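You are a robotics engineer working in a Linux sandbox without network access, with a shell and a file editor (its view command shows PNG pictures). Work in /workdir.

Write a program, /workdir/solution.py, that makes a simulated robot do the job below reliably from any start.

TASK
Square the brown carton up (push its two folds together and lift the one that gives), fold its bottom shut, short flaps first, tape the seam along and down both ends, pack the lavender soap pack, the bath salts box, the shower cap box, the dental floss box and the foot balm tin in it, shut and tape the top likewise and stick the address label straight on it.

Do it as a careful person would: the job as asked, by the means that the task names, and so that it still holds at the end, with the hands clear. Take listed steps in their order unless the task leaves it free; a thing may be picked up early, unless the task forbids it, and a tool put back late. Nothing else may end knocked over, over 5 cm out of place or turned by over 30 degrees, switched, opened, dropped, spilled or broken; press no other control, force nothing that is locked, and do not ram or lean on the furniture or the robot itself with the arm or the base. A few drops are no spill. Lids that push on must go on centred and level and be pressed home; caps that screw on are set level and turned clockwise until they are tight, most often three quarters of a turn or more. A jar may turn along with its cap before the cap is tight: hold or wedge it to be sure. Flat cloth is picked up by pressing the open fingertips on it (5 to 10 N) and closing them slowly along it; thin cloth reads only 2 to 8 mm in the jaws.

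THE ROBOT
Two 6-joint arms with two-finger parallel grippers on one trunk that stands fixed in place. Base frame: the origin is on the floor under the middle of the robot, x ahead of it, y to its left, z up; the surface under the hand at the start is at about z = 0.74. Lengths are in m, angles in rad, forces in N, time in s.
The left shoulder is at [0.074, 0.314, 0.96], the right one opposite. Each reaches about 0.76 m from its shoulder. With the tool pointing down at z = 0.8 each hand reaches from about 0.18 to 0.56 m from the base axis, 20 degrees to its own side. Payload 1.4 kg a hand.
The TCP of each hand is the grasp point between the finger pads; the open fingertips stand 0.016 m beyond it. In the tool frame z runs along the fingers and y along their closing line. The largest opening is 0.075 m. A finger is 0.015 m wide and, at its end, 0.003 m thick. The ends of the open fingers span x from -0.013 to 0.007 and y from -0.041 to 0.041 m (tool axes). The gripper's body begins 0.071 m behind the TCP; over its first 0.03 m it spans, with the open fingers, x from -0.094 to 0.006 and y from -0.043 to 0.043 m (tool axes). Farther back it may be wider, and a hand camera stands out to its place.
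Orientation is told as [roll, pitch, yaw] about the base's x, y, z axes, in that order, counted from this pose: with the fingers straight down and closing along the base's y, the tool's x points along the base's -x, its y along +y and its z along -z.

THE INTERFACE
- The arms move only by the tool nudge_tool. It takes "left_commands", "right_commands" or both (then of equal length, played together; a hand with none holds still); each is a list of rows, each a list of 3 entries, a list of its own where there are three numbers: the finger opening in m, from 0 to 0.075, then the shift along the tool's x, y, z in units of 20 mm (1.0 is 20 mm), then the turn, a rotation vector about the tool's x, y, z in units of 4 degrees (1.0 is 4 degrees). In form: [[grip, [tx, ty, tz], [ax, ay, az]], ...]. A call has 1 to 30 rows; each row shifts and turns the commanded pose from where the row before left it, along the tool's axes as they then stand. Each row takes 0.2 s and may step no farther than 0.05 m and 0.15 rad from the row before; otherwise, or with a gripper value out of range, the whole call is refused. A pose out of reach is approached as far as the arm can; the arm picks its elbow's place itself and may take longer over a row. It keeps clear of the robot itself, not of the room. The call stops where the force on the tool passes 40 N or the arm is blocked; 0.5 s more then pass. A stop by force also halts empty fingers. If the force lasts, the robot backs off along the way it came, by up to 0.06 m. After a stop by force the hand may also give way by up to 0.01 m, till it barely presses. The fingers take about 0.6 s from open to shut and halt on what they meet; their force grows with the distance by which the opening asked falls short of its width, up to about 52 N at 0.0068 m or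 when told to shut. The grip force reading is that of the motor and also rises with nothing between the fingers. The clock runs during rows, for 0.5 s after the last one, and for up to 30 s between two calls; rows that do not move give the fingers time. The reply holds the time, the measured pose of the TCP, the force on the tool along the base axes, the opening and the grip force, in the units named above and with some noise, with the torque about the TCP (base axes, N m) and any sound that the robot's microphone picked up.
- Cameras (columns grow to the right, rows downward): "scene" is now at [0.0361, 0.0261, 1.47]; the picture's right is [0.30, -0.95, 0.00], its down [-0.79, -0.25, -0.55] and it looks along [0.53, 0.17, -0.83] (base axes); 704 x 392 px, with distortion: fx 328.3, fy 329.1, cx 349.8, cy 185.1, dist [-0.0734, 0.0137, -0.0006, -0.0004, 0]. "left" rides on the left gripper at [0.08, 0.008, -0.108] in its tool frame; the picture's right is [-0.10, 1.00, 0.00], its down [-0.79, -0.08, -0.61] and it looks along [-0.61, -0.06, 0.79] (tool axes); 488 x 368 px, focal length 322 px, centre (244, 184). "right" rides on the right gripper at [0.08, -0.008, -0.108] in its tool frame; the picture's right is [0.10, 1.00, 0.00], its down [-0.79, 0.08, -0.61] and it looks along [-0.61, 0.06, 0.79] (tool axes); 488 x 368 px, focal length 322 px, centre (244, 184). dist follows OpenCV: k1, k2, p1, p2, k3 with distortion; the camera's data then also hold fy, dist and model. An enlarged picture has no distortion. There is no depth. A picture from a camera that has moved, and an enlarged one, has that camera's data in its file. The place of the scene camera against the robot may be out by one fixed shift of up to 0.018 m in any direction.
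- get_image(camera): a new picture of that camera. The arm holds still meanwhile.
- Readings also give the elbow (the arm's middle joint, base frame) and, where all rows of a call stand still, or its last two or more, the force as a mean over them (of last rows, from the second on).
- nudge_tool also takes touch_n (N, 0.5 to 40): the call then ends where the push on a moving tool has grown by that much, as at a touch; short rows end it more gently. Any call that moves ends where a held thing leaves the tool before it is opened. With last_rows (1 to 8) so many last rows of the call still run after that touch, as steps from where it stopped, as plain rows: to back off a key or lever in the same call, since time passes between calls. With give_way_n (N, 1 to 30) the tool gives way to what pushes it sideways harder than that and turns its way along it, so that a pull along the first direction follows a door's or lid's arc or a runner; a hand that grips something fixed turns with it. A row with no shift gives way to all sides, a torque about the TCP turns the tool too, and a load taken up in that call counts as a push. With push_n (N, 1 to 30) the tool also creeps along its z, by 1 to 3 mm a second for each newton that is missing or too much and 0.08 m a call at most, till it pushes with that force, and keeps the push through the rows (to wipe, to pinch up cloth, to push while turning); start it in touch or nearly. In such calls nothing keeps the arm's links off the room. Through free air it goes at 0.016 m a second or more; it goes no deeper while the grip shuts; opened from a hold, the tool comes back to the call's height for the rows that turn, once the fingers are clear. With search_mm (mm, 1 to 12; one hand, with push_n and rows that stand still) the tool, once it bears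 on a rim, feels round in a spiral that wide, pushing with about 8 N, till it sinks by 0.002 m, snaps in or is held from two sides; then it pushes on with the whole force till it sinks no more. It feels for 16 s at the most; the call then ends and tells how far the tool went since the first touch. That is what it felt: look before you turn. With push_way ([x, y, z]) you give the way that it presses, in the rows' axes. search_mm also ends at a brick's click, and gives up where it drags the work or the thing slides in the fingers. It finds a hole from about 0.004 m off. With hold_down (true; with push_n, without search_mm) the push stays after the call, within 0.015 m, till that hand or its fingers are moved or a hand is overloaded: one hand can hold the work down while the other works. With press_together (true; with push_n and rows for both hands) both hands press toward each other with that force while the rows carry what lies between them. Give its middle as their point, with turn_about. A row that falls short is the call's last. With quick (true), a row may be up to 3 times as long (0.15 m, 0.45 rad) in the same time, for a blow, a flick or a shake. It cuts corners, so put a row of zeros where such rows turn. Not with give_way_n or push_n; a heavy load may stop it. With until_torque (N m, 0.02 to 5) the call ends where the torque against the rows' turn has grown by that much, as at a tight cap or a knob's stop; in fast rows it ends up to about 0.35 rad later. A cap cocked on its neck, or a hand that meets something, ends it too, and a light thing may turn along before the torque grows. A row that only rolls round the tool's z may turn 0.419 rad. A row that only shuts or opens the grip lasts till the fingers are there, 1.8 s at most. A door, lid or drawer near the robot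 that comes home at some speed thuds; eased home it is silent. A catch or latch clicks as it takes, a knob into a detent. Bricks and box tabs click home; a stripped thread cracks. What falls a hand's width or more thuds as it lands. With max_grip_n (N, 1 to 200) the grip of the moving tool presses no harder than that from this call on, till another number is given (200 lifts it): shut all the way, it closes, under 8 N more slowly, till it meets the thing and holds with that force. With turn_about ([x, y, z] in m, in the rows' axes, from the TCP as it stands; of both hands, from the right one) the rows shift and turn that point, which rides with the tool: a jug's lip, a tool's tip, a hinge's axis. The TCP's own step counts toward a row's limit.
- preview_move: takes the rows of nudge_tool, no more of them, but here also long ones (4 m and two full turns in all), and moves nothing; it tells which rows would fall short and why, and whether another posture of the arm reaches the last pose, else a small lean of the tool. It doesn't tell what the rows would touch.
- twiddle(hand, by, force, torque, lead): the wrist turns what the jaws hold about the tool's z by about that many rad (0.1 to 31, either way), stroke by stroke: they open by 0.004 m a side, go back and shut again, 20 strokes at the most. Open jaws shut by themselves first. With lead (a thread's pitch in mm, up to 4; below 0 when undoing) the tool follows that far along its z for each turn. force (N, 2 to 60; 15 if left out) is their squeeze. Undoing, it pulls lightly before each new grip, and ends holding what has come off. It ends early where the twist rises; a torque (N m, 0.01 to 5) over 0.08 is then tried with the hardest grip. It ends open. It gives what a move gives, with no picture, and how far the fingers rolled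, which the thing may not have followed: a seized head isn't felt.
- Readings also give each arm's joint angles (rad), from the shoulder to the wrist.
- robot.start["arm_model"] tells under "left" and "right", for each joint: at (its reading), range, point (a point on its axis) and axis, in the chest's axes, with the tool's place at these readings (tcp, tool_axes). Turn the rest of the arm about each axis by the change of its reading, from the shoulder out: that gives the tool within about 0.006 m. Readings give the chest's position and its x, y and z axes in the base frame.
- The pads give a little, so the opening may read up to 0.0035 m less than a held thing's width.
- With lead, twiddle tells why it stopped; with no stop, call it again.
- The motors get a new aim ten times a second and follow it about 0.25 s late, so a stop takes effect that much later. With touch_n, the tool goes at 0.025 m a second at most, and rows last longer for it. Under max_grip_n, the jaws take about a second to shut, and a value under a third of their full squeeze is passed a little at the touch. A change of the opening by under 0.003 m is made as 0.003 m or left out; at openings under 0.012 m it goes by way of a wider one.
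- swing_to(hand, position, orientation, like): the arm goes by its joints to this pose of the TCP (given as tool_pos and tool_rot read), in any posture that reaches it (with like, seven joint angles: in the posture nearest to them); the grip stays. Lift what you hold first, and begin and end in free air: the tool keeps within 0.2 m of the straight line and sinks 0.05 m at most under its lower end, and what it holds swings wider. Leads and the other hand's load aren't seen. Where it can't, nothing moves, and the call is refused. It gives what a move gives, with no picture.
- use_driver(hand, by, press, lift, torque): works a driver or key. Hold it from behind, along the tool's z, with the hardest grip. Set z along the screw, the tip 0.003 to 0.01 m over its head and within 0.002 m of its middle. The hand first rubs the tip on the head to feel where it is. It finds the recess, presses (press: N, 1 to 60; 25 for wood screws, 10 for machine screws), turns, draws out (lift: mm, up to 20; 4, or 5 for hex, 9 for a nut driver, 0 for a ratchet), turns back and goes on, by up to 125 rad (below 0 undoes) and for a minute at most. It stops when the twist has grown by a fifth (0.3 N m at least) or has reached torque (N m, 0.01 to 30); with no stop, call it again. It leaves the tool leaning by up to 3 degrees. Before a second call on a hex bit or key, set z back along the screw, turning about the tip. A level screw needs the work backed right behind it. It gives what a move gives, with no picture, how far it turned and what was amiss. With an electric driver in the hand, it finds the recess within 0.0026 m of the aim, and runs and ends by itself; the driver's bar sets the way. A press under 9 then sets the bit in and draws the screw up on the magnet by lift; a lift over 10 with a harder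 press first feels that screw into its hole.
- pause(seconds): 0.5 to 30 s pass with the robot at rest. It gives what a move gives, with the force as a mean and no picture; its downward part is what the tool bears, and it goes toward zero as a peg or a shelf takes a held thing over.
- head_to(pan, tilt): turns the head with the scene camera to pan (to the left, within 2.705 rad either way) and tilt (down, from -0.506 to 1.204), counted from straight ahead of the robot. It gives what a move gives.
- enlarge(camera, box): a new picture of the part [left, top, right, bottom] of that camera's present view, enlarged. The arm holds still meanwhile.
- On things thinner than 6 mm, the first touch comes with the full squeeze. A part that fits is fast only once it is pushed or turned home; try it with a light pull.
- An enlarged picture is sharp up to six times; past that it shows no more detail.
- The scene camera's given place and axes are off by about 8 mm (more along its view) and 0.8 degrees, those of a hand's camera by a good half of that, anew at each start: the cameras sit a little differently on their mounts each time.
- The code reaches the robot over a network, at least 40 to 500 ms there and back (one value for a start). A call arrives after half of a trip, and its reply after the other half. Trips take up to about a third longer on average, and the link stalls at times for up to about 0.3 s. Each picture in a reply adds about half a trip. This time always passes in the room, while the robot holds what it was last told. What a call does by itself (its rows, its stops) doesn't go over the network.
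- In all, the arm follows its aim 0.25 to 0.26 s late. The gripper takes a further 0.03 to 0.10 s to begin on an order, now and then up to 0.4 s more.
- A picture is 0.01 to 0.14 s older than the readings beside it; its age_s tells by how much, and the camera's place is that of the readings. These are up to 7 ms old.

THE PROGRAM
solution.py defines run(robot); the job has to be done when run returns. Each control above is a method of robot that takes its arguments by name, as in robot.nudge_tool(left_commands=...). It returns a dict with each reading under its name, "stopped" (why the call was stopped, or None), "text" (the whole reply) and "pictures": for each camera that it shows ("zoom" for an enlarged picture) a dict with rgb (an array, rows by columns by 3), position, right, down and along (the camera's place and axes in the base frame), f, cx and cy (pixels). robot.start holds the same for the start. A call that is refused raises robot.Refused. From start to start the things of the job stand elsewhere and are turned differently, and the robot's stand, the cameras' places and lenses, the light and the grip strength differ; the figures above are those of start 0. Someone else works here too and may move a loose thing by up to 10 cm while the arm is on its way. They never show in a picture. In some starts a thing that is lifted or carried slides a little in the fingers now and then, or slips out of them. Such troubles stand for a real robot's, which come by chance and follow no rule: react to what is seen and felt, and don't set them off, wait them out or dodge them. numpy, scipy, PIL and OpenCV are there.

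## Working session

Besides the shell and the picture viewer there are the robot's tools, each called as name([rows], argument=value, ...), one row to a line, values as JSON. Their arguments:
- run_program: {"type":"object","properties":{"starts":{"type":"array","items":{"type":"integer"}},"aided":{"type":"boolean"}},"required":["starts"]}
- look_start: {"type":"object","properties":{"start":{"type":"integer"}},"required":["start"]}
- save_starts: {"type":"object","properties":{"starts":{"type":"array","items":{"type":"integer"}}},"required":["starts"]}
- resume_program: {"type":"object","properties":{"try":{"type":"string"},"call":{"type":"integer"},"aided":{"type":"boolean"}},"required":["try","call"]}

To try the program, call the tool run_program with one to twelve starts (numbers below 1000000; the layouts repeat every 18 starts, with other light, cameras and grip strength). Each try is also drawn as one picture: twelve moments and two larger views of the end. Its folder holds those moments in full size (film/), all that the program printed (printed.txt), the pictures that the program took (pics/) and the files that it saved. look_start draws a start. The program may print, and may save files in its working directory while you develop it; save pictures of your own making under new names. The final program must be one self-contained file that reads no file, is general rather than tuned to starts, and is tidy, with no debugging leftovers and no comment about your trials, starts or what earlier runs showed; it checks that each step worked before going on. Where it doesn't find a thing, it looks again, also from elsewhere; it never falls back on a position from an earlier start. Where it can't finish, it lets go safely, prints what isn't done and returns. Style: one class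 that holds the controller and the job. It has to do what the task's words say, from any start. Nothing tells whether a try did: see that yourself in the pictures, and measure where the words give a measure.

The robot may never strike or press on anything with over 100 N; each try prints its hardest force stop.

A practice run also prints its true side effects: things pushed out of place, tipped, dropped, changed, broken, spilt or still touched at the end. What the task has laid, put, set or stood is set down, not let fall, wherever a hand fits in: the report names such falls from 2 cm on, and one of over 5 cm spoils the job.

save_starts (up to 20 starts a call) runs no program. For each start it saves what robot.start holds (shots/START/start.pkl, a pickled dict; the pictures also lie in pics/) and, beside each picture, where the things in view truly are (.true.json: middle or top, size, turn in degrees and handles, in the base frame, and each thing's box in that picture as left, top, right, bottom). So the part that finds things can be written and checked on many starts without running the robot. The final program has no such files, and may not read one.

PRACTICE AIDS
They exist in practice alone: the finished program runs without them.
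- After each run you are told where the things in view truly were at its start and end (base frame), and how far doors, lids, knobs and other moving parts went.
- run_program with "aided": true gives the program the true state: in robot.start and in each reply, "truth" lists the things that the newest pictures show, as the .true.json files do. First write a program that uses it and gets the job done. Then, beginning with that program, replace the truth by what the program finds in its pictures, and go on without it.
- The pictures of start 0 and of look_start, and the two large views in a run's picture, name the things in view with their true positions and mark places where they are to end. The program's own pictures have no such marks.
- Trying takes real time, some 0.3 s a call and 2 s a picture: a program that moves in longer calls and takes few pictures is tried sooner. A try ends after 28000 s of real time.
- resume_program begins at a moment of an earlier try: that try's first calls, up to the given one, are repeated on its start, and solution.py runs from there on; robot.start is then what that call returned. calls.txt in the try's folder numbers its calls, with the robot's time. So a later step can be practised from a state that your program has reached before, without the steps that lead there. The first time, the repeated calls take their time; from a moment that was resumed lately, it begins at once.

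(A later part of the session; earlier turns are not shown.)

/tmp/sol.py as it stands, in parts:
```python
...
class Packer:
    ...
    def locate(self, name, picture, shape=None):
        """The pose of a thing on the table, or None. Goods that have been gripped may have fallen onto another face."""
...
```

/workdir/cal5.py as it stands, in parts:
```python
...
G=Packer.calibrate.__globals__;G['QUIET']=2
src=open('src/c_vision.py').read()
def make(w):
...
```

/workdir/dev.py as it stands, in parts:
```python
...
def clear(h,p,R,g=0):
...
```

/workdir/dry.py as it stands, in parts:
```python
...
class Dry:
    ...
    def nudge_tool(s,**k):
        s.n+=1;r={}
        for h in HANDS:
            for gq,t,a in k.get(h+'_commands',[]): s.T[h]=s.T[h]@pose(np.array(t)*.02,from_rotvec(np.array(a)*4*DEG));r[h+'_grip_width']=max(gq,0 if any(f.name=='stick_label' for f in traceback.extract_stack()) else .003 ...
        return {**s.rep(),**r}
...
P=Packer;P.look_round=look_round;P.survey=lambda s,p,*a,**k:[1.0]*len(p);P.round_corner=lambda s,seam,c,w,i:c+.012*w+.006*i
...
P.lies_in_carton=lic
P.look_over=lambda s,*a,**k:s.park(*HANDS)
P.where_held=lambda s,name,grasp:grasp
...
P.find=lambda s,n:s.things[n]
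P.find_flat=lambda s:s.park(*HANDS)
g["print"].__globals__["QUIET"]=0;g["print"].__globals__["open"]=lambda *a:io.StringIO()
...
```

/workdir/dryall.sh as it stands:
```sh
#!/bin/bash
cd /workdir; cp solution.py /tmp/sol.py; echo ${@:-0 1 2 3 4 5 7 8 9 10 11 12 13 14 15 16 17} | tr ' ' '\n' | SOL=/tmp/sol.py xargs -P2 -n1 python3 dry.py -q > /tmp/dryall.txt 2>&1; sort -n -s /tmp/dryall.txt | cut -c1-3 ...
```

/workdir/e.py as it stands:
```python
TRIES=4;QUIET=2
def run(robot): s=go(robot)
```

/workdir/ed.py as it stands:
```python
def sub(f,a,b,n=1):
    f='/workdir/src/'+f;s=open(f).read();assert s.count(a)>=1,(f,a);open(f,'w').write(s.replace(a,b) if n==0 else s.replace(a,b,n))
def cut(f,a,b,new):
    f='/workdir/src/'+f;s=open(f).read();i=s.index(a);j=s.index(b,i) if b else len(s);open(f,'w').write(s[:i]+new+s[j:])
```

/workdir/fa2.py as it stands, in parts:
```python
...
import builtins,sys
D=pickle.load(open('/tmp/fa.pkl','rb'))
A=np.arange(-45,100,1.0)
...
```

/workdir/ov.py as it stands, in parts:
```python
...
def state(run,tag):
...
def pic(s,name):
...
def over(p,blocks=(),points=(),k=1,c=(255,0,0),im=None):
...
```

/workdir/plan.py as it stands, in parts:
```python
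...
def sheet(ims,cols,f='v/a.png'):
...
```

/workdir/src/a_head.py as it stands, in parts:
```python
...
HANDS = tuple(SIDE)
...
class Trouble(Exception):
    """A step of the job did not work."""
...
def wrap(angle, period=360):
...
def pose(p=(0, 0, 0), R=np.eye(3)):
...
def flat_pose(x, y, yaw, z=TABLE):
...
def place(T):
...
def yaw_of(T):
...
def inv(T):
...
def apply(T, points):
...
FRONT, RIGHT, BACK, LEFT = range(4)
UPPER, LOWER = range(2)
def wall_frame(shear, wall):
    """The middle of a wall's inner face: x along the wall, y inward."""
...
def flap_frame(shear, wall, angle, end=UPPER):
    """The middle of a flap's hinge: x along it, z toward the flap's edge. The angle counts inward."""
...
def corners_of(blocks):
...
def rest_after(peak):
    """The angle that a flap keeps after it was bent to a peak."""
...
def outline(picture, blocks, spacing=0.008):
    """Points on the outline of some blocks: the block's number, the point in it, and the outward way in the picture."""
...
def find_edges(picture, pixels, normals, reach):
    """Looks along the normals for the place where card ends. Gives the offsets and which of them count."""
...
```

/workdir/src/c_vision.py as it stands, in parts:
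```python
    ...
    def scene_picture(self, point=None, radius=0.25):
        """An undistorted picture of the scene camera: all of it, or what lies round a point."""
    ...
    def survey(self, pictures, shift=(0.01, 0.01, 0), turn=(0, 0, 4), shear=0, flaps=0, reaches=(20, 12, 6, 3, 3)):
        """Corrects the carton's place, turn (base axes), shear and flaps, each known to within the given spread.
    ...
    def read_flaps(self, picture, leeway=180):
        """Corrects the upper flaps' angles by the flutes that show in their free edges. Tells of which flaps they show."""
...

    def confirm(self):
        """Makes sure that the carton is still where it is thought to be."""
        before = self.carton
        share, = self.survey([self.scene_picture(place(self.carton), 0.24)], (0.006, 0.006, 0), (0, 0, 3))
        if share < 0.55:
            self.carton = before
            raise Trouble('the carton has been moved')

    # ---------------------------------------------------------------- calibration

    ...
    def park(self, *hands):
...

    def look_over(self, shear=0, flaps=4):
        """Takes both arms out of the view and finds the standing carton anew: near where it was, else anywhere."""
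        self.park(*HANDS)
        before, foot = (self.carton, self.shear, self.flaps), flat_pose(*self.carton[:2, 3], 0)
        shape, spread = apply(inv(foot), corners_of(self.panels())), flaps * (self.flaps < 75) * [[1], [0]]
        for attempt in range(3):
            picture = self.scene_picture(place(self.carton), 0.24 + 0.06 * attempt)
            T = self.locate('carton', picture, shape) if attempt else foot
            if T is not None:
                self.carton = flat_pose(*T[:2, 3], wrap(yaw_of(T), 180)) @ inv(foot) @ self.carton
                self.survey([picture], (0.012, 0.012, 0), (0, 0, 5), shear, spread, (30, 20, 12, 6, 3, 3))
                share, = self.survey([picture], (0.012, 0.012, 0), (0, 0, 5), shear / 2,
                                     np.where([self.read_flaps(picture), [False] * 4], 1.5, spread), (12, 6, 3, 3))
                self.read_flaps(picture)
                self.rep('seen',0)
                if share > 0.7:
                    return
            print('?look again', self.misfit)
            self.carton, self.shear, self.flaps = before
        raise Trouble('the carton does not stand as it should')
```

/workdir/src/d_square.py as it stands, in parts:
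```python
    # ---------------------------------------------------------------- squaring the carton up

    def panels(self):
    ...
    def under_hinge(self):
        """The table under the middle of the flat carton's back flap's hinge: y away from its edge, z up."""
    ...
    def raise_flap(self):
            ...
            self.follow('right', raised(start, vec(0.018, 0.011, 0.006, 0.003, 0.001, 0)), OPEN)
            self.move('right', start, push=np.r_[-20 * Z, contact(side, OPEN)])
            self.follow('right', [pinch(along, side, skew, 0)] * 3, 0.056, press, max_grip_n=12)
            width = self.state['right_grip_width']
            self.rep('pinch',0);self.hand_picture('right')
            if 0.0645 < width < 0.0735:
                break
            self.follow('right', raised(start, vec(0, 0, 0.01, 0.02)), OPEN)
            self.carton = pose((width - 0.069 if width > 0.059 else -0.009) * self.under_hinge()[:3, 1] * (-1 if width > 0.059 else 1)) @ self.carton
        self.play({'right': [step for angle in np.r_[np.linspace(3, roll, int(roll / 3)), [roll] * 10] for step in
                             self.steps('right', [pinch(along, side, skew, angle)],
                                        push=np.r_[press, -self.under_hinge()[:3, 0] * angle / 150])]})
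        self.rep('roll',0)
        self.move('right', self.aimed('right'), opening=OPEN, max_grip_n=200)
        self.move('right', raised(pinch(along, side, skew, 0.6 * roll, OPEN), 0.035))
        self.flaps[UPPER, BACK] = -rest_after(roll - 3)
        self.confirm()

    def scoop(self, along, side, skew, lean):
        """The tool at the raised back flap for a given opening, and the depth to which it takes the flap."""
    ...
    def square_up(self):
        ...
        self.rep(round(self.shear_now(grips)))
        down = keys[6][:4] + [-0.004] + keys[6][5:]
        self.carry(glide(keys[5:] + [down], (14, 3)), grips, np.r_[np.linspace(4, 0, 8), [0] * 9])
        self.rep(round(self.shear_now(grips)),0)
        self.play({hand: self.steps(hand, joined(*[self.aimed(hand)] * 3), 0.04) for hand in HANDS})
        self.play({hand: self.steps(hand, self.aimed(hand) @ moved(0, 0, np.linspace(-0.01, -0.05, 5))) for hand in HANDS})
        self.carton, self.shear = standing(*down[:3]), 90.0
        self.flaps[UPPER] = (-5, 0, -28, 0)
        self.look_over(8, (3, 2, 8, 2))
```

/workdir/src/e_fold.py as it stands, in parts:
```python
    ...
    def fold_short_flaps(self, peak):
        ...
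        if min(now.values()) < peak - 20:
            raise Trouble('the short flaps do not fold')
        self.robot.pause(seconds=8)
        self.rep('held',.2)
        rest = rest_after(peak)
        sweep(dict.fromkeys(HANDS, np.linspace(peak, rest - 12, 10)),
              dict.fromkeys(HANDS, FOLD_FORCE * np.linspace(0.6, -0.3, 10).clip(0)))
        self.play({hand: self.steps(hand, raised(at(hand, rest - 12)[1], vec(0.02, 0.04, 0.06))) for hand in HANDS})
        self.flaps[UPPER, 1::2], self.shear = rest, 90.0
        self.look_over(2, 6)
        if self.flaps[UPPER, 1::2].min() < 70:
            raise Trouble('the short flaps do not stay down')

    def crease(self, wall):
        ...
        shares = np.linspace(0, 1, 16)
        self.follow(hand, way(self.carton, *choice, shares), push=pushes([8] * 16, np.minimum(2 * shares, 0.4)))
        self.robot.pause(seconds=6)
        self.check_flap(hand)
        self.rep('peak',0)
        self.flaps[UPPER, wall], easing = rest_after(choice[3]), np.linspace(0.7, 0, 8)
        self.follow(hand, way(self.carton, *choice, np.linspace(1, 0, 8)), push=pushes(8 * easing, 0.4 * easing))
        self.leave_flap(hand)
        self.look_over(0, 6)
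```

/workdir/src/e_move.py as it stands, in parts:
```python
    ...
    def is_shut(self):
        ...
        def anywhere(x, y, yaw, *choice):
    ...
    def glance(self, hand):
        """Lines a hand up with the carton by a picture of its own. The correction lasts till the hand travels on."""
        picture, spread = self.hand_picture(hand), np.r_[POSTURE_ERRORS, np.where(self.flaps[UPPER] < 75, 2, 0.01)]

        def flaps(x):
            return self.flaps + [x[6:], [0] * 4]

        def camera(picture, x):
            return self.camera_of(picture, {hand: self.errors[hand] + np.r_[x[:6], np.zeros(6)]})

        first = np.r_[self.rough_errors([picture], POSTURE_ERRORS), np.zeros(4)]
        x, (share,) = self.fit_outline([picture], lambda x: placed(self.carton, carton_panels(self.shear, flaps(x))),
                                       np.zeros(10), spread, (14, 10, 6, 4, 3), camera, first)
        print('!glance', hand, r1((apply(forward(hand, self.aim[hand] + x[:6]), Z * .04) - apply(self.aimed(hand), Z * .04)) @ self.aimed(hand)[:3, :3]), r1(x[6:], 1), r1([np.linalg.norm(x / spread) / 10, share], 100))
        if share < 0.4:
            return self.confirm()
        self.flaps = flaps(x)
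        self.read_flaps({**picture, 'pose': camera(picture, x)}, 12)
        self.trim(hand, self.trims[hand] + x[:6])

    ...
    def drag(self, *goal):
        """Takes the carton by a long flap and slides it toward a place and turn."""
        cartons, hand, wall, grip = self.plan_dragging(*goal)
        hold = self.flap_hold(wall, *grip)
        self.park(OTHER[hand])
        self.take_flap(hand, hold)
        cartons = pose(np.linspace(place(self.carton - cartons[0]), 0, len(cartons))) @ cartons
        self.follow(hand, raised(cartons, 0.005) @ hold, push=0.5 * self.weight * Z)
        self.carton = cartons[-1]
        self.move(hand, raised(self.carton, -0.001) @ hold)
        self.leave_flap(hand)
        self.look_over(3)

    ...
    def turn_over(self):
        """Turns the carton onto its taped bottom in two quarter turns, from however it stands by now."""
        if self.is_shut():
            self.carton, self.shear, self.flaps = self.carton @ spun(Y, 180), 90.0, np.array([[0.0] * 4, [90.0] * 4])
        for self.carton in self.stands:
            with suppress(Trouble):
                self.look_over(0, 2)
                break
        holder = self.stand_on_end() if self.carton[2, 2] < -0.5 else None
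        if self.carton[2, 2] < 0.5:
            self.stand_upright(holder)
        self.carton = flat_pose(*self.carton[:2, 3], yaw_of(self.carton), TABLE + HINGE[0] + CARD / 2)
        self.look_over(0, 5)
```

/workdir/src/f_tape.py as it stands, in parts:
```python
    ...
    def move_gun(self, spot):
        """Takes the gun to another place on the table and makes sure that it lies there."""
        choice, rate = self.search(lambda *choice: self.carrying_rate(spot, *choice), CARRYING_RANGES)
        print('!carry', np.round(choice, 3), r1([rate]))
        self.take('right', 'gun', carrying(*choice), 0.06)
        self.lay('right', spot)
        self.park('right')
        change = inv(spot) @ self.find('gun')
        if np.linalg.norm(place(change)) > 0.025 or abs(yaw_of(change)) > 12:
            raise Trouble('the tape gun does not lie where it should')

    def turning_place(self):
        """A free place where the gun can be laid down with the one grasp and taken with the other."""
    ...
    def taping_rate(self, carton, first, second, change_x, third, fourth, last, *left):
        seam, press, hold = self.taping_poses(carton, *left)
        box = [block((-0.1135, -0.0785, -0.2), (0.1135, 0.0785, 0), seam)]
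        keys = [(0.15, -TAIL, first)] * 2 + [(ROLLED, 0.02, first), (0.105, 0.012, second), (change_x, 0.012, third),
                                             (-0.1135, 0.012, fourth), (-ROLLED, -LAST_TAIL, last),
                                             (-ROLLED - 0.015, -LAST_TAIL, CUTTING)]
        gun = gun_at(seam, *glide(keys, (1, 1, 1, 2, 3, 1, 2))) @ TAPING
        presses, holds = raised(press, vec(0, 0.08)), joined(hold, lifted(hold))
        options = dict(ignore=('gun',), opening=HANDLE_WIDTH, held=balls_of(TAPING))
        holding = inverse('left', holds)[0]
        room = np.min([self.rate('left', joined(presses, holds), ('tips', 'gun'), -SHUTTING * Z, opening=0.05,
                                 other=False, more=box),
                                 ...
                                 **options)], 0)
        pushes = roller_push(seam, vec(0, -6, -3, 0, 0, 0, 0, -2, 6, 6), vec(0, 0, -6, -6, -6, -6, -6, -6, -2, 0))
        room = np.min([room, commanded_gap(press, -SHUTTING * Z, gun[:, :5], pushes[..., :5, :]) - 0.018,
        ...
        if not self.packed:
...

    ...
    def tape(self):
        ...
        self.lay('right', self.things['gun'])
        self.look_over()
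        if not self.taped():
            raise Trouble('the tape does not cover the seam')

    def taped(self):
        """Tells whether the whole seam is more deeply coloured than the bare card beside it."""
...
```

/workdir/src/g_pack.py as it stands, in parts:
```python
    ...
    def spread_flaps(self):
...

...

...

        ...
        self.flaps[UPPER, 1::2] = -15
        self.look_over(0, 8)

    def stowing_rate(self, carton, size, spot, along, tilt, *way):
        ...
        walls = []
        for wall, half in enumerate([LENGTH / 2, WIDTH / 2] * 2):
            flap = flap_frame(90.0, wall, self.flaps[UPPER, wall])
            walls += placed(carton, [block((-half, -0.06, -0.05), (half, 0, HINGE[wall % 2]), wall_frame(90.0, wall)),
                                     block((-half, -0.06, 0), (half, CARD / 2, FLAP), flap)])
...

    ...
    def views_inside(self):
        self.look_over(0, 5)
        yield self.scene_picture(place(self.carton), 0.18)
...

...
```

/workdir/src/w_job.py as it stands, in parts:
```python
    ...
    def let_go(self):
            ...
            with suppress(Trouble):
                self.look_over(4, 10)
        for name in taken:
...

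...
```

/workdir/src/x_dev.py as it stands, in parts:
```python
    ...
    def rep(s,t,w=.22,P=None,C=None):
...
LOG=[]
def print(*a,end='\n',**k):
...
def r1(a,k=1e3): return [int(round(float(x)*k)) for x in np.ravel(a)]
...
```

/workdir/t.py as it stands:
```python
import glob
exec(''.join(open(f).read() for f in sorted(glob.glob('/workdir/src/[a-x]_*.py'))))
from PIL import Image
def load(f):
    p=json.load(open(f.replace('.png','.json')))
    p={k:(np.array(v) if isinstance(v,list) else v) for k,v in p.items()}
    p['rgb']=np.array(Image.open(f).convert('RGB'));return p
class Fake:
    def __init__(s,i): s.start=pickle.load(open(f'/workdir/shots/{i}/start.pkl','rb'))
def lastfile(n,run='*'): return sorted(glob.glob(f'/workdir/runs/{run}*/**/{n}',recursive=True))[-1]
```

```bash
cd /workdir && python3 - <<'E'
from ed import *
sub('d_square.py','''            self.carton = pose((width - 0.069 if width > 0.059 else -0.009) * self.under_hinge()[:3, 1] * (-1 if width > 0.059 else 1)) @ self.carton
''','''            self.carton = pose((0.069 - width if width > 0.059 else -0.009) * self.under_hinge()[:3, 1]) @ self.carton
        else:
            raise Trouble('the fingers do not find the edge of the flap')
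''')
sub('d_square.py','''        self.flaps[UPPER, BACK] = -rest_after(roll - 3)
        self.confirm()
''','''        self.park('right')
        self.flaps = np.array([[0, 0, -rest_after(roll - 3), 0], [0] * 4])
        if not self.read_flaps(self.confirm(), 13)[BACK]:
            raise Trouble('the back flap has not come up')
        self.flaps *= np.arange(4) == BACK
''')
cut('c_vision.py','    def confirm(self):','    # ------------------','''    def confirm(self):
        """Makes sure that the carton is still where it is thought to be. Gives the picture."""
        before, picture = self.carton, self.scene_picture(place(self.carton), 0.24)
        if self.survey([picture], (0.006, 0.006, 0), (0, 0, 3))[0] < 0.55:
            self.carton = before
            raise Trouble('the carton has been moved')
        return picture

''')
sub('e_move.py','''            return self.confirm()
        self.flaps = flaps(x)''','''            self.confirm()
            return
        self.flaps = flaps(x)''')
s=open('dry.py').read()
s=s.replace("P.find_flat=","P.glance=lambda s,h:0;P.read_flaps=lambda s,*a:[True]*4;P.flap_left_open=lambda s:False;P.dheld=lambda *a:0\nP.find_flat=")
s=s.replace("r[h+'_grip_width']=max(gq,","r[h+'_grip_width']=max(gq,.069*(gq==.056),")
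s=s.replace("P.look_over=lambda s,*a,**k:s.park(*HANDS)","""def lo(s,*a,**k):
    s.park(*HANDS)
    if a==(0,5) and not s.flaps[0].any(): s.flaps[0]=(0,4,0,9)
P.look_over=lo""")
open('dry.py','w').write(s)
E
./mk.sh e.py; time ./dryall.sh 2 8 9 12
```

```text
commanded_gap:229 balls += arm_balls(hand, q + bend_for(hand, q, push), 0.03)
bend_for:190 at = tcp + (R @ (Z * TIP if size == 3 else push[..., 3:6])[..., None])[..., 0]
ValueError('operands could not be broadcast together with remapped shapes [original->remapped]: (192,7,3,3)->(192,7,newaxis,newaxis) (6,3,1)->(6,newaxis,newaxis)  and requested shape (3,1)')
commanded_gap:229 balls += arm_balls(hand, q + bend_for(hand, q, push), 0.03)
bend_for:190 at = tcp + (R @ (Z * TIP if size == 3 else push[..., 3:6])[..., None])[..., 0]
ValueError('operands could not be broadcast together with remapped shapes [original->remapped]: (192,7,3,3)->(192,7,newaxis,newaxis) (6,3,1)->(6,newaxis,newaxis)  and requested shape (3,1)')
commanded_gap:229 balls += arm_balls(hand, q + bend_for(hand, q, push), 0.03)
bend_for:190 at = tcp + (R @ (Z * TIP if size == 3 else push[..., 3:6])[..., None])[..., 0]
ValueError('operands could not be broadcast together with remapped shapes [original->remapped]: (192,7,3,3)->(192,7,newaxis,newaxis) (6,3,1)->(6,newaxis,newaxis)  and requested shape (3,1)')
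commanded_gap:229 balls += arm_balls(hand, q + bend_for(hand, q, push), 0.03)
bend_for:190 at = tcp + (R @ (Z * TIP if size == 3 else push[..., 3:6])[..., None])[..., 0]
ValueError('operands could not be broadcast together with remapped shapes [original->remapped]: (192,7,3,3)->(192,7,newaxis,newaxis) (6,3,1)->(6,newaxis,newaxis)  and requested shape (3,1)')
2 calls 80 cpu 14 drags 1 gaps 0 taping_rate:2113 commanded_gap(hold, -HOLD_DOWN * Z, gun[:, 4:], pushes[..., 4:, :]) - 0.018], 0)
8 calls 96 cpu 27 drags 3 gaps 0 taping_rate:2113 commanded_gap(hold, -HOLD_DOWN * Z, gun[:, 4:], pushes[..., 4:, :]) - 0.018], 0)
9 calls 88 cpu 24 drags 2 gaps 0 taping_rate:2113 commanded_gap(hold, -HOLD_DOWN * Z, gun[:, 4:], pushes[..., 4:, :]) - 0.018], 0)
12 calls 81 cpu 21 drags 2 gaps 0 taping_rate:2113 commanded_gap(hold, -HOLD_DOWN * Z, gun[:, 4:], pushes[..., 4:, :]) - 0.018], 0)
real	0m49.566s
user	1m28.168s
sys	0m0.355s
```

```bash
cd /workdir && sed -i 's/vec(0, -6, -3, 0, 0, 0, 0, -2, 6, 6), vec(0, 0, -6, -6, -6, -6, -6, -6, -2, 0)/vec(0, -6, -3, 0, 0, 0, 0, -2, 6, 6, 0), vec(0, 0, -6, -6, -6, -6, -6, -6, -2, 0, 0)/' src/f_tape.py && ./mk.sh e.py; time ./dryall.sh 2 8 9 12 16 17; grep -h '^# \(6\|16\) ' -A4 /tmp/dry/{2,8,9,12,16,17}.txt | grep 'here' | cut -c1-200 | sed -E 's/ +/ /g' | head -20
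```

```text
2 calls 466 cpu 100 drags 9 gaps 1 
8 calls 458 cpu 97 drags 10 gaps 1 
9 calls 471 cpu 127 drags 9 gaps 4 
12 calls 430 cpu 85 drags 8 gaps 0 
16 calls 452 cpu 113 drags 9 gaps 0 
17 calls 463 cpu 135 drags 9 gaps 10 
!here [ 91.854 90.578 0.02 90. 38. 36.97 -0.069 15. -0.063 26.746 20. 128.968] [-98]
!there [ 0.454 -0.042 150.365 85.93 90.911 0.022 87.161 38. 37.527 -0.079 34.225 -0.058 -73.86 46.526 130.798] [9]
!here [ 88.748 87.727 0.045 88.062 35.474 37.988 -0.079 19.286 -0.045 -64.618 44.645 116.81 ] [12]
!here [ 91.295 84.655 0.006 85.763 31.193 28.547 -0.073 15. -0.082 30. 27.707 163.316] [-72]
!there [ 0.427 -0.1 -52.232 86.09 84.997 0.048 87.899 33.451 37.577 -0.056 32.675 -0.03 -39.652 51.54 64.398] [6]
!here [ 91.438 89.667 0.047 89.957 34.959 38. -0.069 16.308 -0.074 -59.583 40.699 184.413] [9]
!here [94.248 96.226 -0.002 87.638 30.981 33.955 -0.071 23.772 -0.082 16.346 45.313 98.287] [-41]
!there [ 0.453 -0.135 -30.08 93.491 92.583 0.044 82.164 35.09 37.9 -0.059 37.306 0.011 -56.462 53.346 96.431] [13]
!here [ 92.001 92.231 0.05 89.136 33.054 34.931 -0.071 32.347 0.017 -58.123 51.697 105.692] [13]
!here [96.196 96.888 0.038 60. 22.06 36.485 -0.068 30.485 -0.082 9.008 42.594 81.256] [-53]
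!there [ 0.476 -0.068 143.271 89.198 91.918 0.05 86.095 32.922 37.232 -0.07 29.414 -0.082 -51.755 54.754 132.762] [11]
!here [ 87.92 75.633 0.05 83.977 29.168 37.22 -0.052 31.592 -0.034 -42.791 54.42 69.472] [12]
!here [ 92.878 86.077 0.047 84.302 38. 36.616 -0.076 15.166 -0.079 27.343 29.042 107.366] [-79]
!there [ 0.437 -0.225 130.072 86.314 87.373 0.022 86.424 26.259 31.47 -0.055 44.082 -0.081 -58.016 54.886 151.151] [8]
!here [ 89.681 84.581 0.05 67.045 34.954 35.77 -0.072 44.487 -0.082 -51.693 55. 132.429] [11]
!here [ 92.001 90.273 0.018 90. 38. 37.302 -0.053 15. 0.003 9.515 20. 174.145] [-171]
!there [ 0.432 -0.216 -51.78 92.832 90.86 0.047 89.574 36.371 37.083 -0.058 34.076 -0.082 -56.276 52.848 142.429] [10]
!here [ 93.863 95.679 0.05 90. 36.818 36.081 -0.08 35.31 -0.082 -51.842 54.816 132.177] [12]
!here [ 90.142 92.37 0.047 90. 26.205 37.855 -0.056 15.416 -0.081 10.705 52.832 106.043] [-67]
!there [ 0.44 -0.162 143.974 92.188 78.58 0.048 78.257 37.237 37.886 -0.068 32.762 -0.037 -58.646 55. 104.837] [12]
real	6m2.974s
user	10m58.500s
sys	0m0.663s
```

```bash
cd /workdir && cat > fa4.py <<'E'
from ov import *
import builtins,sys,t as tt;tt.QUIET=2
D=pickle.load(open('/tmp/fa.pkl','rb'));S={};E=[]
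for r,n,f,tr in D[int(sys.argv[1])::2]:
    s=state(r,f's{n}');p=pic(s,f);s.scene_picture=lambda *a:p;s.park=s.rep=lambda *a:0;s.misfit=0;was=s.flaps[0].copy();c=s.carton;tt.LOG.clear()
    try: s.look_over(0,5);ok=''
    except Trouble: ok='FAIL'
    sh=[l for l in tt.LOG if l.startswith('!survey')][-1].split('] [')[-1].split(']')[0]
    for k,v in tr.items(): E.append(s.flaps[0]['FRBL'.index(k[0]) if n>7 or k[0] in 'FB' else 'FLBR'.index(k[0])]-v) if n not in(9,10,11,12,13) else 0
    if ok or np.abs(s.flaps[0]-was).max()>9 or int(sh)<85: builtins.print(r[9:],n,ok,sh,r1(was,1),r1(s.flaps[0],1),r1(place(s.carton-c)[:2]),tr)
builtins.print(np.percentile(E,[2,10,50,90,98]))
E
(python3 fa4.py 0 > /tmp/a0 2>&1 &  python3 fa4.py 1 > /tmp/a1 2>&1; wait); cat /tmp/a0 /tmp/a1 | tr -d "'" | cut -c1-150
```

```text
0 10  72 [1, 0, -4, 10] [1, -2, -1, 13] [-7, -6] {}
?look again 0
?look again 0.014236514035483736
?look again 0.014236514035483736
1 9 FAIL 66 [0, 5, 1, 16] [0, 5, 1, 16] [0, 0] {RTF: 6.4}
1 11  100 [-1, 5, 0, 16] [-3, -1, -1, 7] [17, -12] {}
1 13  101 [-1, 5, 0, 16] [-3, -1, -1, 7] [15, -4] {}
1 15  80 [45, 84, 0, 84] [47, 84, 1, 84] [1, 0] {FTF: 40.7, LTF: 85.5}
3 8  78 [1, 3, -2, 1] [-1, 7, -3, 0] [0, 0] {LTF: 5.4}
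?look again 0
?look again 0.01574637949679437
?look again 0.01574637949679437
12 9 FAIL 69 [0, 4, 6, 4] [0, 4, 6, 4] [0, 0] {RTF: 5.4}
?look again 0
12 13  101 [0, 4, 3, 4] [-1, 0, 0, 49] [43, 18] {}
13 8  82 [1, 5, 1, 10] [-1, 4, -1, 4] [0, 0] {RTF: 6.7}
?look again 0
?look again 0.015832060205831593
?look again 0.015832060205831593
14 9 FAIL 68 [-1, 4, 1, 18] [-1, 4, 1, 18] [0, 0] {RTF: 10.3}
14 11  95 [-1, 4, 1, 18] [-2, -2, -1, 9] [16, -13] {}
14 13  99 [-1, 4, 1, 18] [-2, -1, -1, 9] [16, -5] {}
14 15  82 [40, 84, 1, 84] [46, 84, 1, 84] [0, 0] {FTF: 44.8, RTF: 86.8}
2 8  78 [0, 4, 2, 5] [0, 4, -1, 3] [0, 0] {RTF: 5.3}
5 8  73 [0, 4, 3, 7] [-2, 3, 1, 4] [0, 0] {RTF: 6.6}
5 10  71 [0, 4, 3, 7] [-2, 4, 1, 4] [0, 1] {}
?look again 0
?look again 0.024674442797631986
?look again 0.024674442797631986
7 9 FAIL 70 [0, 4, 5, 6] [0, 4, 5, 6] [0, 0] {RTF: 6.8}
8 16  100 [40, 84, 42, 84] [41, 84, 28, 84] [0, 0] {RTF: 86.2}
[-56.09    -3.1103  -1.13     1.54     4.8064]
0 9  71 [1, 0, -4, 10] [1, -2, -1, 13] [-7, -6] {RTF: 11.1}
1 8  70 [0, 5, 1, 16] [-1, 4, -3, 4] [0, 0] {RTF: 6.4}
?look again 0
?look again 0.014216415813005234
?look again 0.014216415813005234
1 10 FAIL 67 [0, 5, 1, 16] [0, 5, 1, 16] [0, 0] {}
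1 12  101 [-1, 5, 0, 16] [-3, -1, 0, 7] [15, -5] {}
?look again 0
?look again 0.01706061752666327
?look again 0.01706061752666327
3 9 FAIL 67 [1, 3, -2, 1] [1, 3, -2, 1] [0, 0] {LTF: 5.3}
11 8  71 [1, 4, 2, 14] [-1, 3, -1, 4] [0, 0] {RTF: 6.6}
12 8  75 [0, 4, 6, 4] [0, 4, 0, 3] [0, 0] {RTF: 5.4}
?look again 0
?look again 0.01588003441177669
?look again 0.01588003441177669
12 10 FAIL 67 [0, 4, 6, 4] [0, 4, 6, 4] [0, 0] {}
12 14  100 [-2, 84, 2, 84] [-1, 5, 0, 43] [0, 0] {LTF: 4.1, RTF: 42.4}
13 15  78 [46, 84, -8, 84] [38, 84, -11, 84] [-1, 4] {BTF: -9.0, FTF: 40.9, LTF: 85.6}
14 8  75 [-1, 4, 1, 18] [-1, 3, -2, 6] [0, 1] {RTF: 8.8}
?look again 0
?look again 0.015828895986279297
?look again 0.015828895986279297
14 10 FAIL 68 [-1, 4, 1, 18] [-1, 4, 1, 18] [0, 0] {}
14 12  99 [-1, 4, 1, 18] [-2, -1, -1, 9] [16, -6] {RTF: 9.9}
14 16  99 [41, 84, 41, 84] [40, 84, 29, 84] [0, 0] {BTF: 27.4, FTF: 41.1, RTF: 86.4}
2 15  75 [41, 84, -2, 84] [39, 84, -2, 84] [0, 0] {FTF: 45.1, LTF: 85.7}
4 8  72 [0, 4, 5, 6] [0, 4, 0, 8] [0, 0] {RTF: 10.3}
5 9  71 [0, 4, 3, 7] [-2, 4, 1, 4] [0, 1] {RTF: 6.6}
7 8  77 [0, 4, 5, 6] [0, 4, 1, 4] [0, 0] {RTF: 6.8}
?look again 0
?look again 0.024647861898712625
?look again 0.024647861898712625
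7 10 FAIL 70 [0, 4, 5, 6] [0, 4, 5, 6] [0, 0] {}
[-6.1702 -3.1971 -1.      1.62    3.104 ]
```

```bash
cd /workdir && cat > fa5.py <<'E'
from ov import *
import builtins,sys,t as tt;tt.QUIET=2
D=pickle.load(open('/tmp/fa.pkl','rb'));T=[]
for r,n,f,tr in D:
  if (r[9:],n) in(('14',9),('1',9)):
    s=state(r,f's{n}');p=pic(s,f);s.scene_picture=lambda *a:p;s.park=s.rep=lambda *a:0;s.misfit=0
    for _ in range(2): s.survey([p],(.012,.012,0),(0,0,5),0,[[5]*4,[0]*4],(30,20,12,6,3,3))
    nums,pts,nor,pix=outline(p,s.panels());off,good=find_edges(p,pix,nor,6)
    im=over(p,k=2)
    for q,nn,o,g in zip(pix,nor,off,good): cv2.circle(im,tuple(((q+.5)*2).astype(int)),2,(0,255,0) if g and abs(o)<2 else (255,0,0),-1)
    x0,y0=((pix.min(0)-20)*2).astype(int).clip(0);x1,y1=((pix.max(0)+20)*2).astype(int);T.append(im[y0:y1,x0:x1])
sheet(T,2)
E
python3 fa5.py
```

```text
(no output)
```

View /workdir/v/a.png

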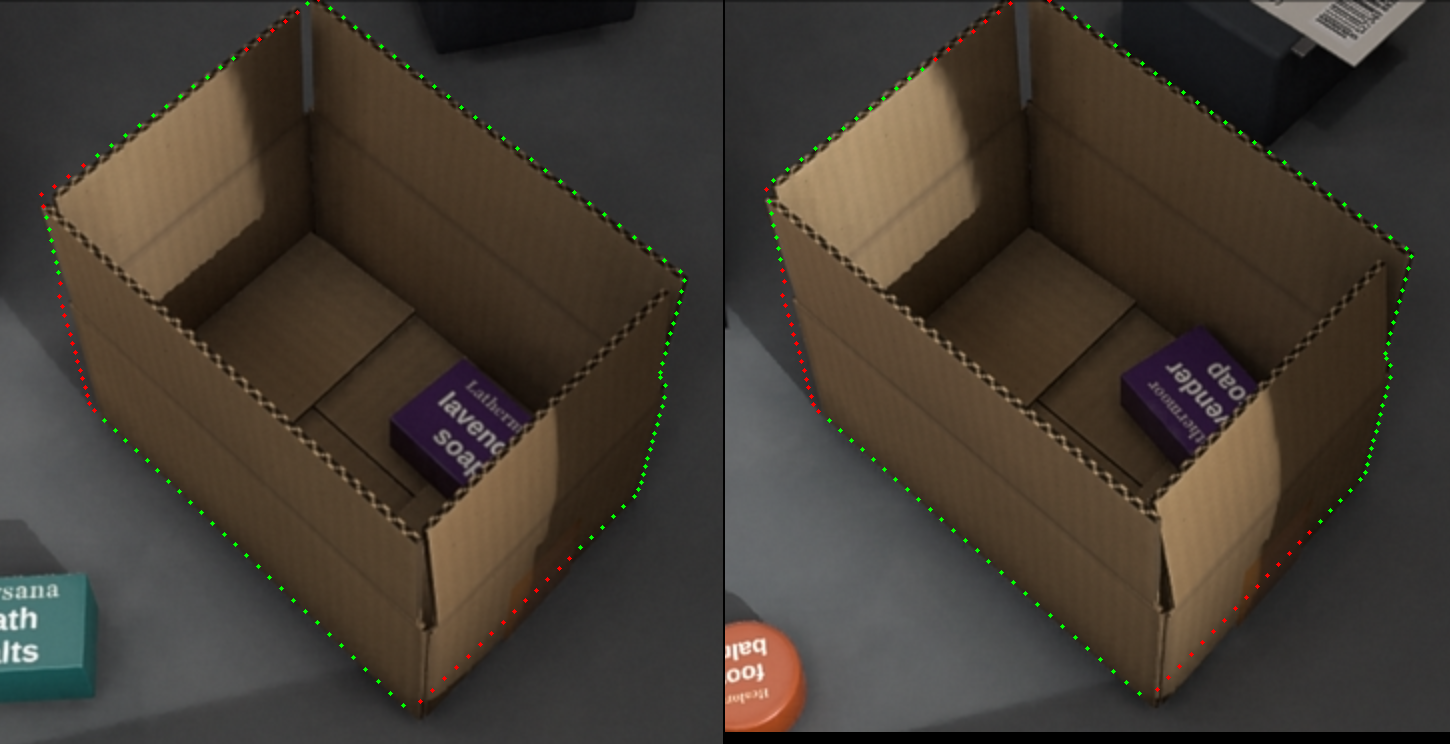

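```bash
cd /workdir && ls runs/099_start14/ | grep -v '^s[0-9]' | tr '\n' ' '; cat > fa6.py <<'E'
from ov import *
import builtins,sys,t as tt;tt.QUIET=2
D=pickle.load(open('/tmp/fa.pkl','rb'));S={}
for r,n,f,tr in D:
  if n in(3,4,5,6,8,11,14,15,16):
    s=state(r,f's{n}');p=pic(s,f);was=s.shear
    sh,=s.survey([p],(.012,.012,0),(0,0,5),6,[4*(s.flaps[0]<75),[0]*4],(30,20,12,6,3,3))
    S.setdefault(r[9:],[]).append(f'{n}:{was:.0f}>{s.shear:.0f}({sh*100:.0f})')
for k,v in S.items(): builtins.print(k,*v)
E
python3 fa6.py; grep -a -i 'wall' runs/099_start14/*.txt | head -5 | cut -c1-300
```

```text
calls.txt film film.png log.txt pics printed.txt solution.py 0 3:90>90(99) 4:88>88(96) 5:88>88(95) 6:88>88(99) 8:94>92(100) 11:92>92(101) 14:92>92(100) 15:92>90(100) 16:89>89(99)
1 3:89>89(97) 4:89>89(98) 5:89>89(96) 6:87>87(99) 8:90>93(99) 11:93>93(101) 14:92>92(100) 15:92>90(99) 16:90>89(100)
3 3:93>93(100) 4:90>90(99) 5:90>89(97) 6:89>88(99) 8:90>93(100) 11:93>93(101) 14:92>92(100) 15:92>92(100) 16:92>91(99)
11 3:90>89(92) 4:89>89(98) 5:89>88(98) 6:88>89(97) 8:90>93(99) 11:93>93(100)
12 3:89>89(97) 4:88>87(97) 5:87>88(100) 6:88>88(99) 8:90>93(100) 11:93>93(101) 14:92>92(97)
13 3:89>89(99) 4:89>89(98) 5:89>89(96) 6:87>88(99) 8:90>93(98) 11:92>93(100) 14:92>92(100) 15:93>90(98) 16:90>89(99)
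14 3:91>91(99) 4:89>89(97) 5:87>87(97) 6:88>88(99) 8:90>93(100) 11:93>93(96) 14:92>92(99) 15:92>90(99) 16:90>90(94)
2 3:91>92(100) 4:90>90(97) 5:90>89(98) 6:90>89(96) 8:90>93(100) 11:93>93(101) 14:92>92(99) 15:93>90(99) 16:89>89(100)
4 3:89>90(97) 4:90>90(98) 5:90>88(97) 6:87>87(100) 8:90>93(100) 11:93>93(101) 14:92>93(99) 15:92>90(100) 16:90>90(100)
5 3:93>93(100) 4:90>90(96) 5:88>87(97) 6:87>87(99) 8:90>93(100) 11:93>93(100) 14:92>93(100) 15:92>90(100) 16:90>90(95)
7 3:91>91(98) 4:89>89(98) 5:89>88(95) 6:87>87(100) 8:90>93(100) 11:93>93(102) 14:92>92(100) 15:92>89(99) 16:90>90(99)
8 3:90>90(98) 4:88>87(99) 5:87>88(96) 6:88>88(99) 8:90>92(99) 11:92>92(97) 14:92>92(100) 15:92>90(99) 16:90>90(95)
```

```bash
cd /workdir && grep -n "look_over(" src/*.py | cut -c1-110 && python3 - <<'E'
from ed import *
sub('c_vision.py','def look_over(self, shear=0, flaps=4):','def look_over(self, flaps=4, shear=3):')
sub('d_square.py','self.look_over(8, (3, 2, 8, 2))','self.look_over((3, 2, 8, 2), 8)')
sub('e_fold.py','self.look_over(2, 6)','self.look_over(6)')
sub('e_fold.py','self.look_over(0, 6)','self.look_over(6)')
sub('e_move.py','self.look_over(3)','self.look_over()')
sub('e_move.py','self.look_over(0, 2)','self.look_over(2, 0)')
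sub('e_move.py','self.look_over(0, 5)','self.look_over(5)')
sub('f_tape.py','self.look_over(0, 8)','self.look_over(8)')
sub('g_pack.py','self.look_over(0, 8)','self.look_over(8)')
sub('g_pack.py','self.look_over(0, 5)','self.look_over()')
sub('w_job.py','self.look_over(4, 10)','self.look_over(10, 4)')
sub('g_pack.py','flap = flap_frame(90.0, wall, self.flaps[UPPER, wall])','flap = flap_frame(self.shear, wall, self.flaps[UPPER, wall])')
sub('g_pack.py','HINGE[wall % 2]), wall_frame(90.0, wall)),','HINGE[wall % 2]), wall_frame(self.shear, wall)),')
sub('e_fold.py','self.flaps[UPPER, 1::2], self.shear = rest, 90.0','self.flaps[UPPER, 1::2] = rest')
sub('f_tape.py','''        if not self.taped():
            raise''','''        if not self.taped():
            self.flaps[UPPER, ::2] = self.flaps[UPPER, ::2].clip(None, 58)
            raise''')
s=open('dry.py').read().replace("a==(0,5)","a==(5,)");open('dry.py','w').write(s)
E
./mk.sh e.py; (python3 fa4.py 0 > /tmp/a0 2>&1 &  python3 fa4.py 1 > /tmp/a1 2>&1; wait) ; sed -i 's/look_over(0,5)/look_over(5)/' fa4.py;  (python3 fa4.py 0 > /tmp/a0 2>&1 &  python3 fa4.py 1 > /tmp/a1 2>&1; wait); cat /tmp/a0 /tmp/a1 | tr -d "'" | cut -c1-150
```

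```text
src/c_vision.py:217:    def look_over(self, shear=0, flaps=4):
src/d_square.py:254:        self.look_over(8, (3, 2, 8, 2))
src/e_fold.py:57:        self.look_over(2, 6)
src/e_fold.py:99:        self.look_over(0, 6)
src/e_move.py:44:                self.look_over()
src/e_move.py:150:        self.look_over(3)
src/e_move.py:303:                self.look_over(0, 2)
src/e_move.py:309:        self.look_over(0, 5)
src/f_tape.py:171:            self.look_over(0, 8)
src/f_tape.py:189:        self.look_over()
src/g_pack.py:32:        self.look_over(0, 8)
src/g_pack.py:136:        self.look_over(0, 5)
src/w_job.py:18:                self.look_over(4, 10)
1 9  99 [0, 5, 1, 16] [0, 1, -3, 7] [-3, -1] {RTF: 6.4}
1 11  101 [-1, 5, 0, 16] [-3, 1, 0, 7] [17, -12] {}
1 13  101 [-1, 5, 0, 16] [-3, -1, 0, 7] [15, -4] {}
?look again 0
12 13  100 [0, 4, 3, 4] [-1, 0, 0, 49] [42, 18] {}
14 11  97 [-1, 4, 1, 18] [-2, -2, -1, 9] [16, -13] {}
14 13  100 [-1, 4, 1, 18] [-2, -1, -1, 9] [16, -5] {}
8 16  100 [40, 84, 42, 84] [41, 84, 28, 84] [0, 0] {RTF: 86.2}
[-56.09    -4.58    -0.9525   1.34     3.548 ]
1 8  100 [0, 5, 1, 16] [0, 1, -3, 7] [-3, -1] {RTF: 6.4}
1 10  99 [0, 5, 1, 16] [0, 1, -3, 7] [-3, -1] {}
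1 12  101 [-1, 5, 0, 16] [-3, -1, 0, 7] [15, -5] {}
12 14  100 [-2, 84, 2, 84] [-1, 5, 0, 43] [0, 0] {LTF: 4.1, RTF: 42.4}
14 12  100 [-1, 4, 1, 18] [-2, -1, -1, 9] [16, -6] {RTF: 9.9}
14 16  99 [41, 84, 41, 84] [40, 84, 29, 84] [0, 0] {BTF: 27.4, FTF: 41.1, RTF: 86.4}
[-9.12  -3.44  -0.9    1.62   3.104]
```

```bash
cd /workdir && python3 - <<'E'
from ed import *
cut('c_vision.py','    def look_over(self, flaps=4','        raise Trouble(\'the carton does not stand as it should\')','''    def look_over(self, flaps=4, shear=3):
        """Takes both arms out of the view and finds the standing carton anew: near where it was, else anywhere.

        Its flaps and its shear may have changed by about so many degrees, and shut flaps may have sprung open.
        """
        def survey(spread):
            return self.survey([picture], (0.012, 0.012, 0), (0, 0, 5), shear, spread * (self.flaps < 75) * [[1], [0]],
                               (30, 20, 12, 6, 3, 3))[0]

        self.park(*HANDS)
        before, foot, shut = (self.carton, self.shear, self.flaps), flat_pose(*self.carton[:2, 3], 0), self.is_shut()
        shape = apply(inv(foot), corners_of(self.panels()))
        for attempt in range(3):
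            picture = self.scene_picture(place(self.carton), 0.24 + 0.06 * attempt)
            T = self.locate('carton', picture, shape) if attempt else foot
            if T is not None:
                self.carton = flat_pose(*T[:2, 3], wrap(yaw_of(T), 180)) @ inv(foot) @ self.carton
                survey(flaps)
                shown = self.read_flaps(picture)
                if shut and (attempt == 2 or shown[::2].any()):
                    self.flaps[UPPER, ::2] = 55
                share = survey(np.where(shown, 1.5, flaps))
                self.read_flaps(picture)
                self.rep('seen',0)
                if share > 0.7:
                    return
            print('?look again', self.misfit)
            self.carton, self.shear, self.flaps = before
''')
sub('f_tape.py','''        if not self.taped():
            self.flaps[UPPER, ::2] = self.flaps[UPPER, ::2].clip(None, 58)
            raise''','''        if not (self.is_shut() and self.taped()):
            raise''')
E
./mk.sh e.py; (python3 fa4.py 0 > /tmp/a0 2>&1 &  python3 fa4.py 1 > /tmp/a1 2>&1; wait); cat /tmp/a0 /tmp/a1 | tr -d "'" | cut -c1-150 | tail -4; python3 gl4.py 2>&1 | tail -3
```

```text
12 14  100 [-2, 84, 2, 84] [0, 5, 0, 43] [0, 0] {LTF: 4.1, RTF: 42.4}
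14 12  100 [-1, 4, 1, 18] [-2, -1, -1, 9] [16, -6] {RTF: 9.9}
14 16  99 [41, 84, 41, 84] [40, 84, 29, 84] [0, 0] {BTF: 27.4, FTF: 41.1, RTF: 86.4}
[-9.12  -3.44  -0.9    1.62   3.104]
    tt.LOG.clear();s.glance(h);l=tt.LOG[-1].replace(' ','');sh=int(l.split(',')[-1].split(']')[0])
                                                               ~~~^^^^^^^^^^^^^^^^^^^^^^^^^^^^^^^^
ValueError: invalid literal for int() with base 10: '-3(22)\n'
```

```bash
cd /workdir && sed -i "s/l=tt.LOG\[-1\].replace/l=[x for x in tt.LOG if x.startswith('!glance')][-1].replace/" gl4.py && python3 gl4.py 2>&1 | tail -2; python3 cal9.py 099_start10 2>&1 | tail -2; cat e.py
```

```text
152 old [17.3 41.2 58.5 72. ] 42 new [43.12 58.1  78.   88.  ] 17 rms [3.2106 3.1118 2.3445]
start10 True 4 err [-6, 11] [99,92,100,98,100,98,96,97,79,38,89,89,100,100 [-34, 11, 10, 96, 17, -22] [19, -2, 6, 0, -15, 71]
TRIES=4;QUIET=2
def run(robot): s=go(robot)
```

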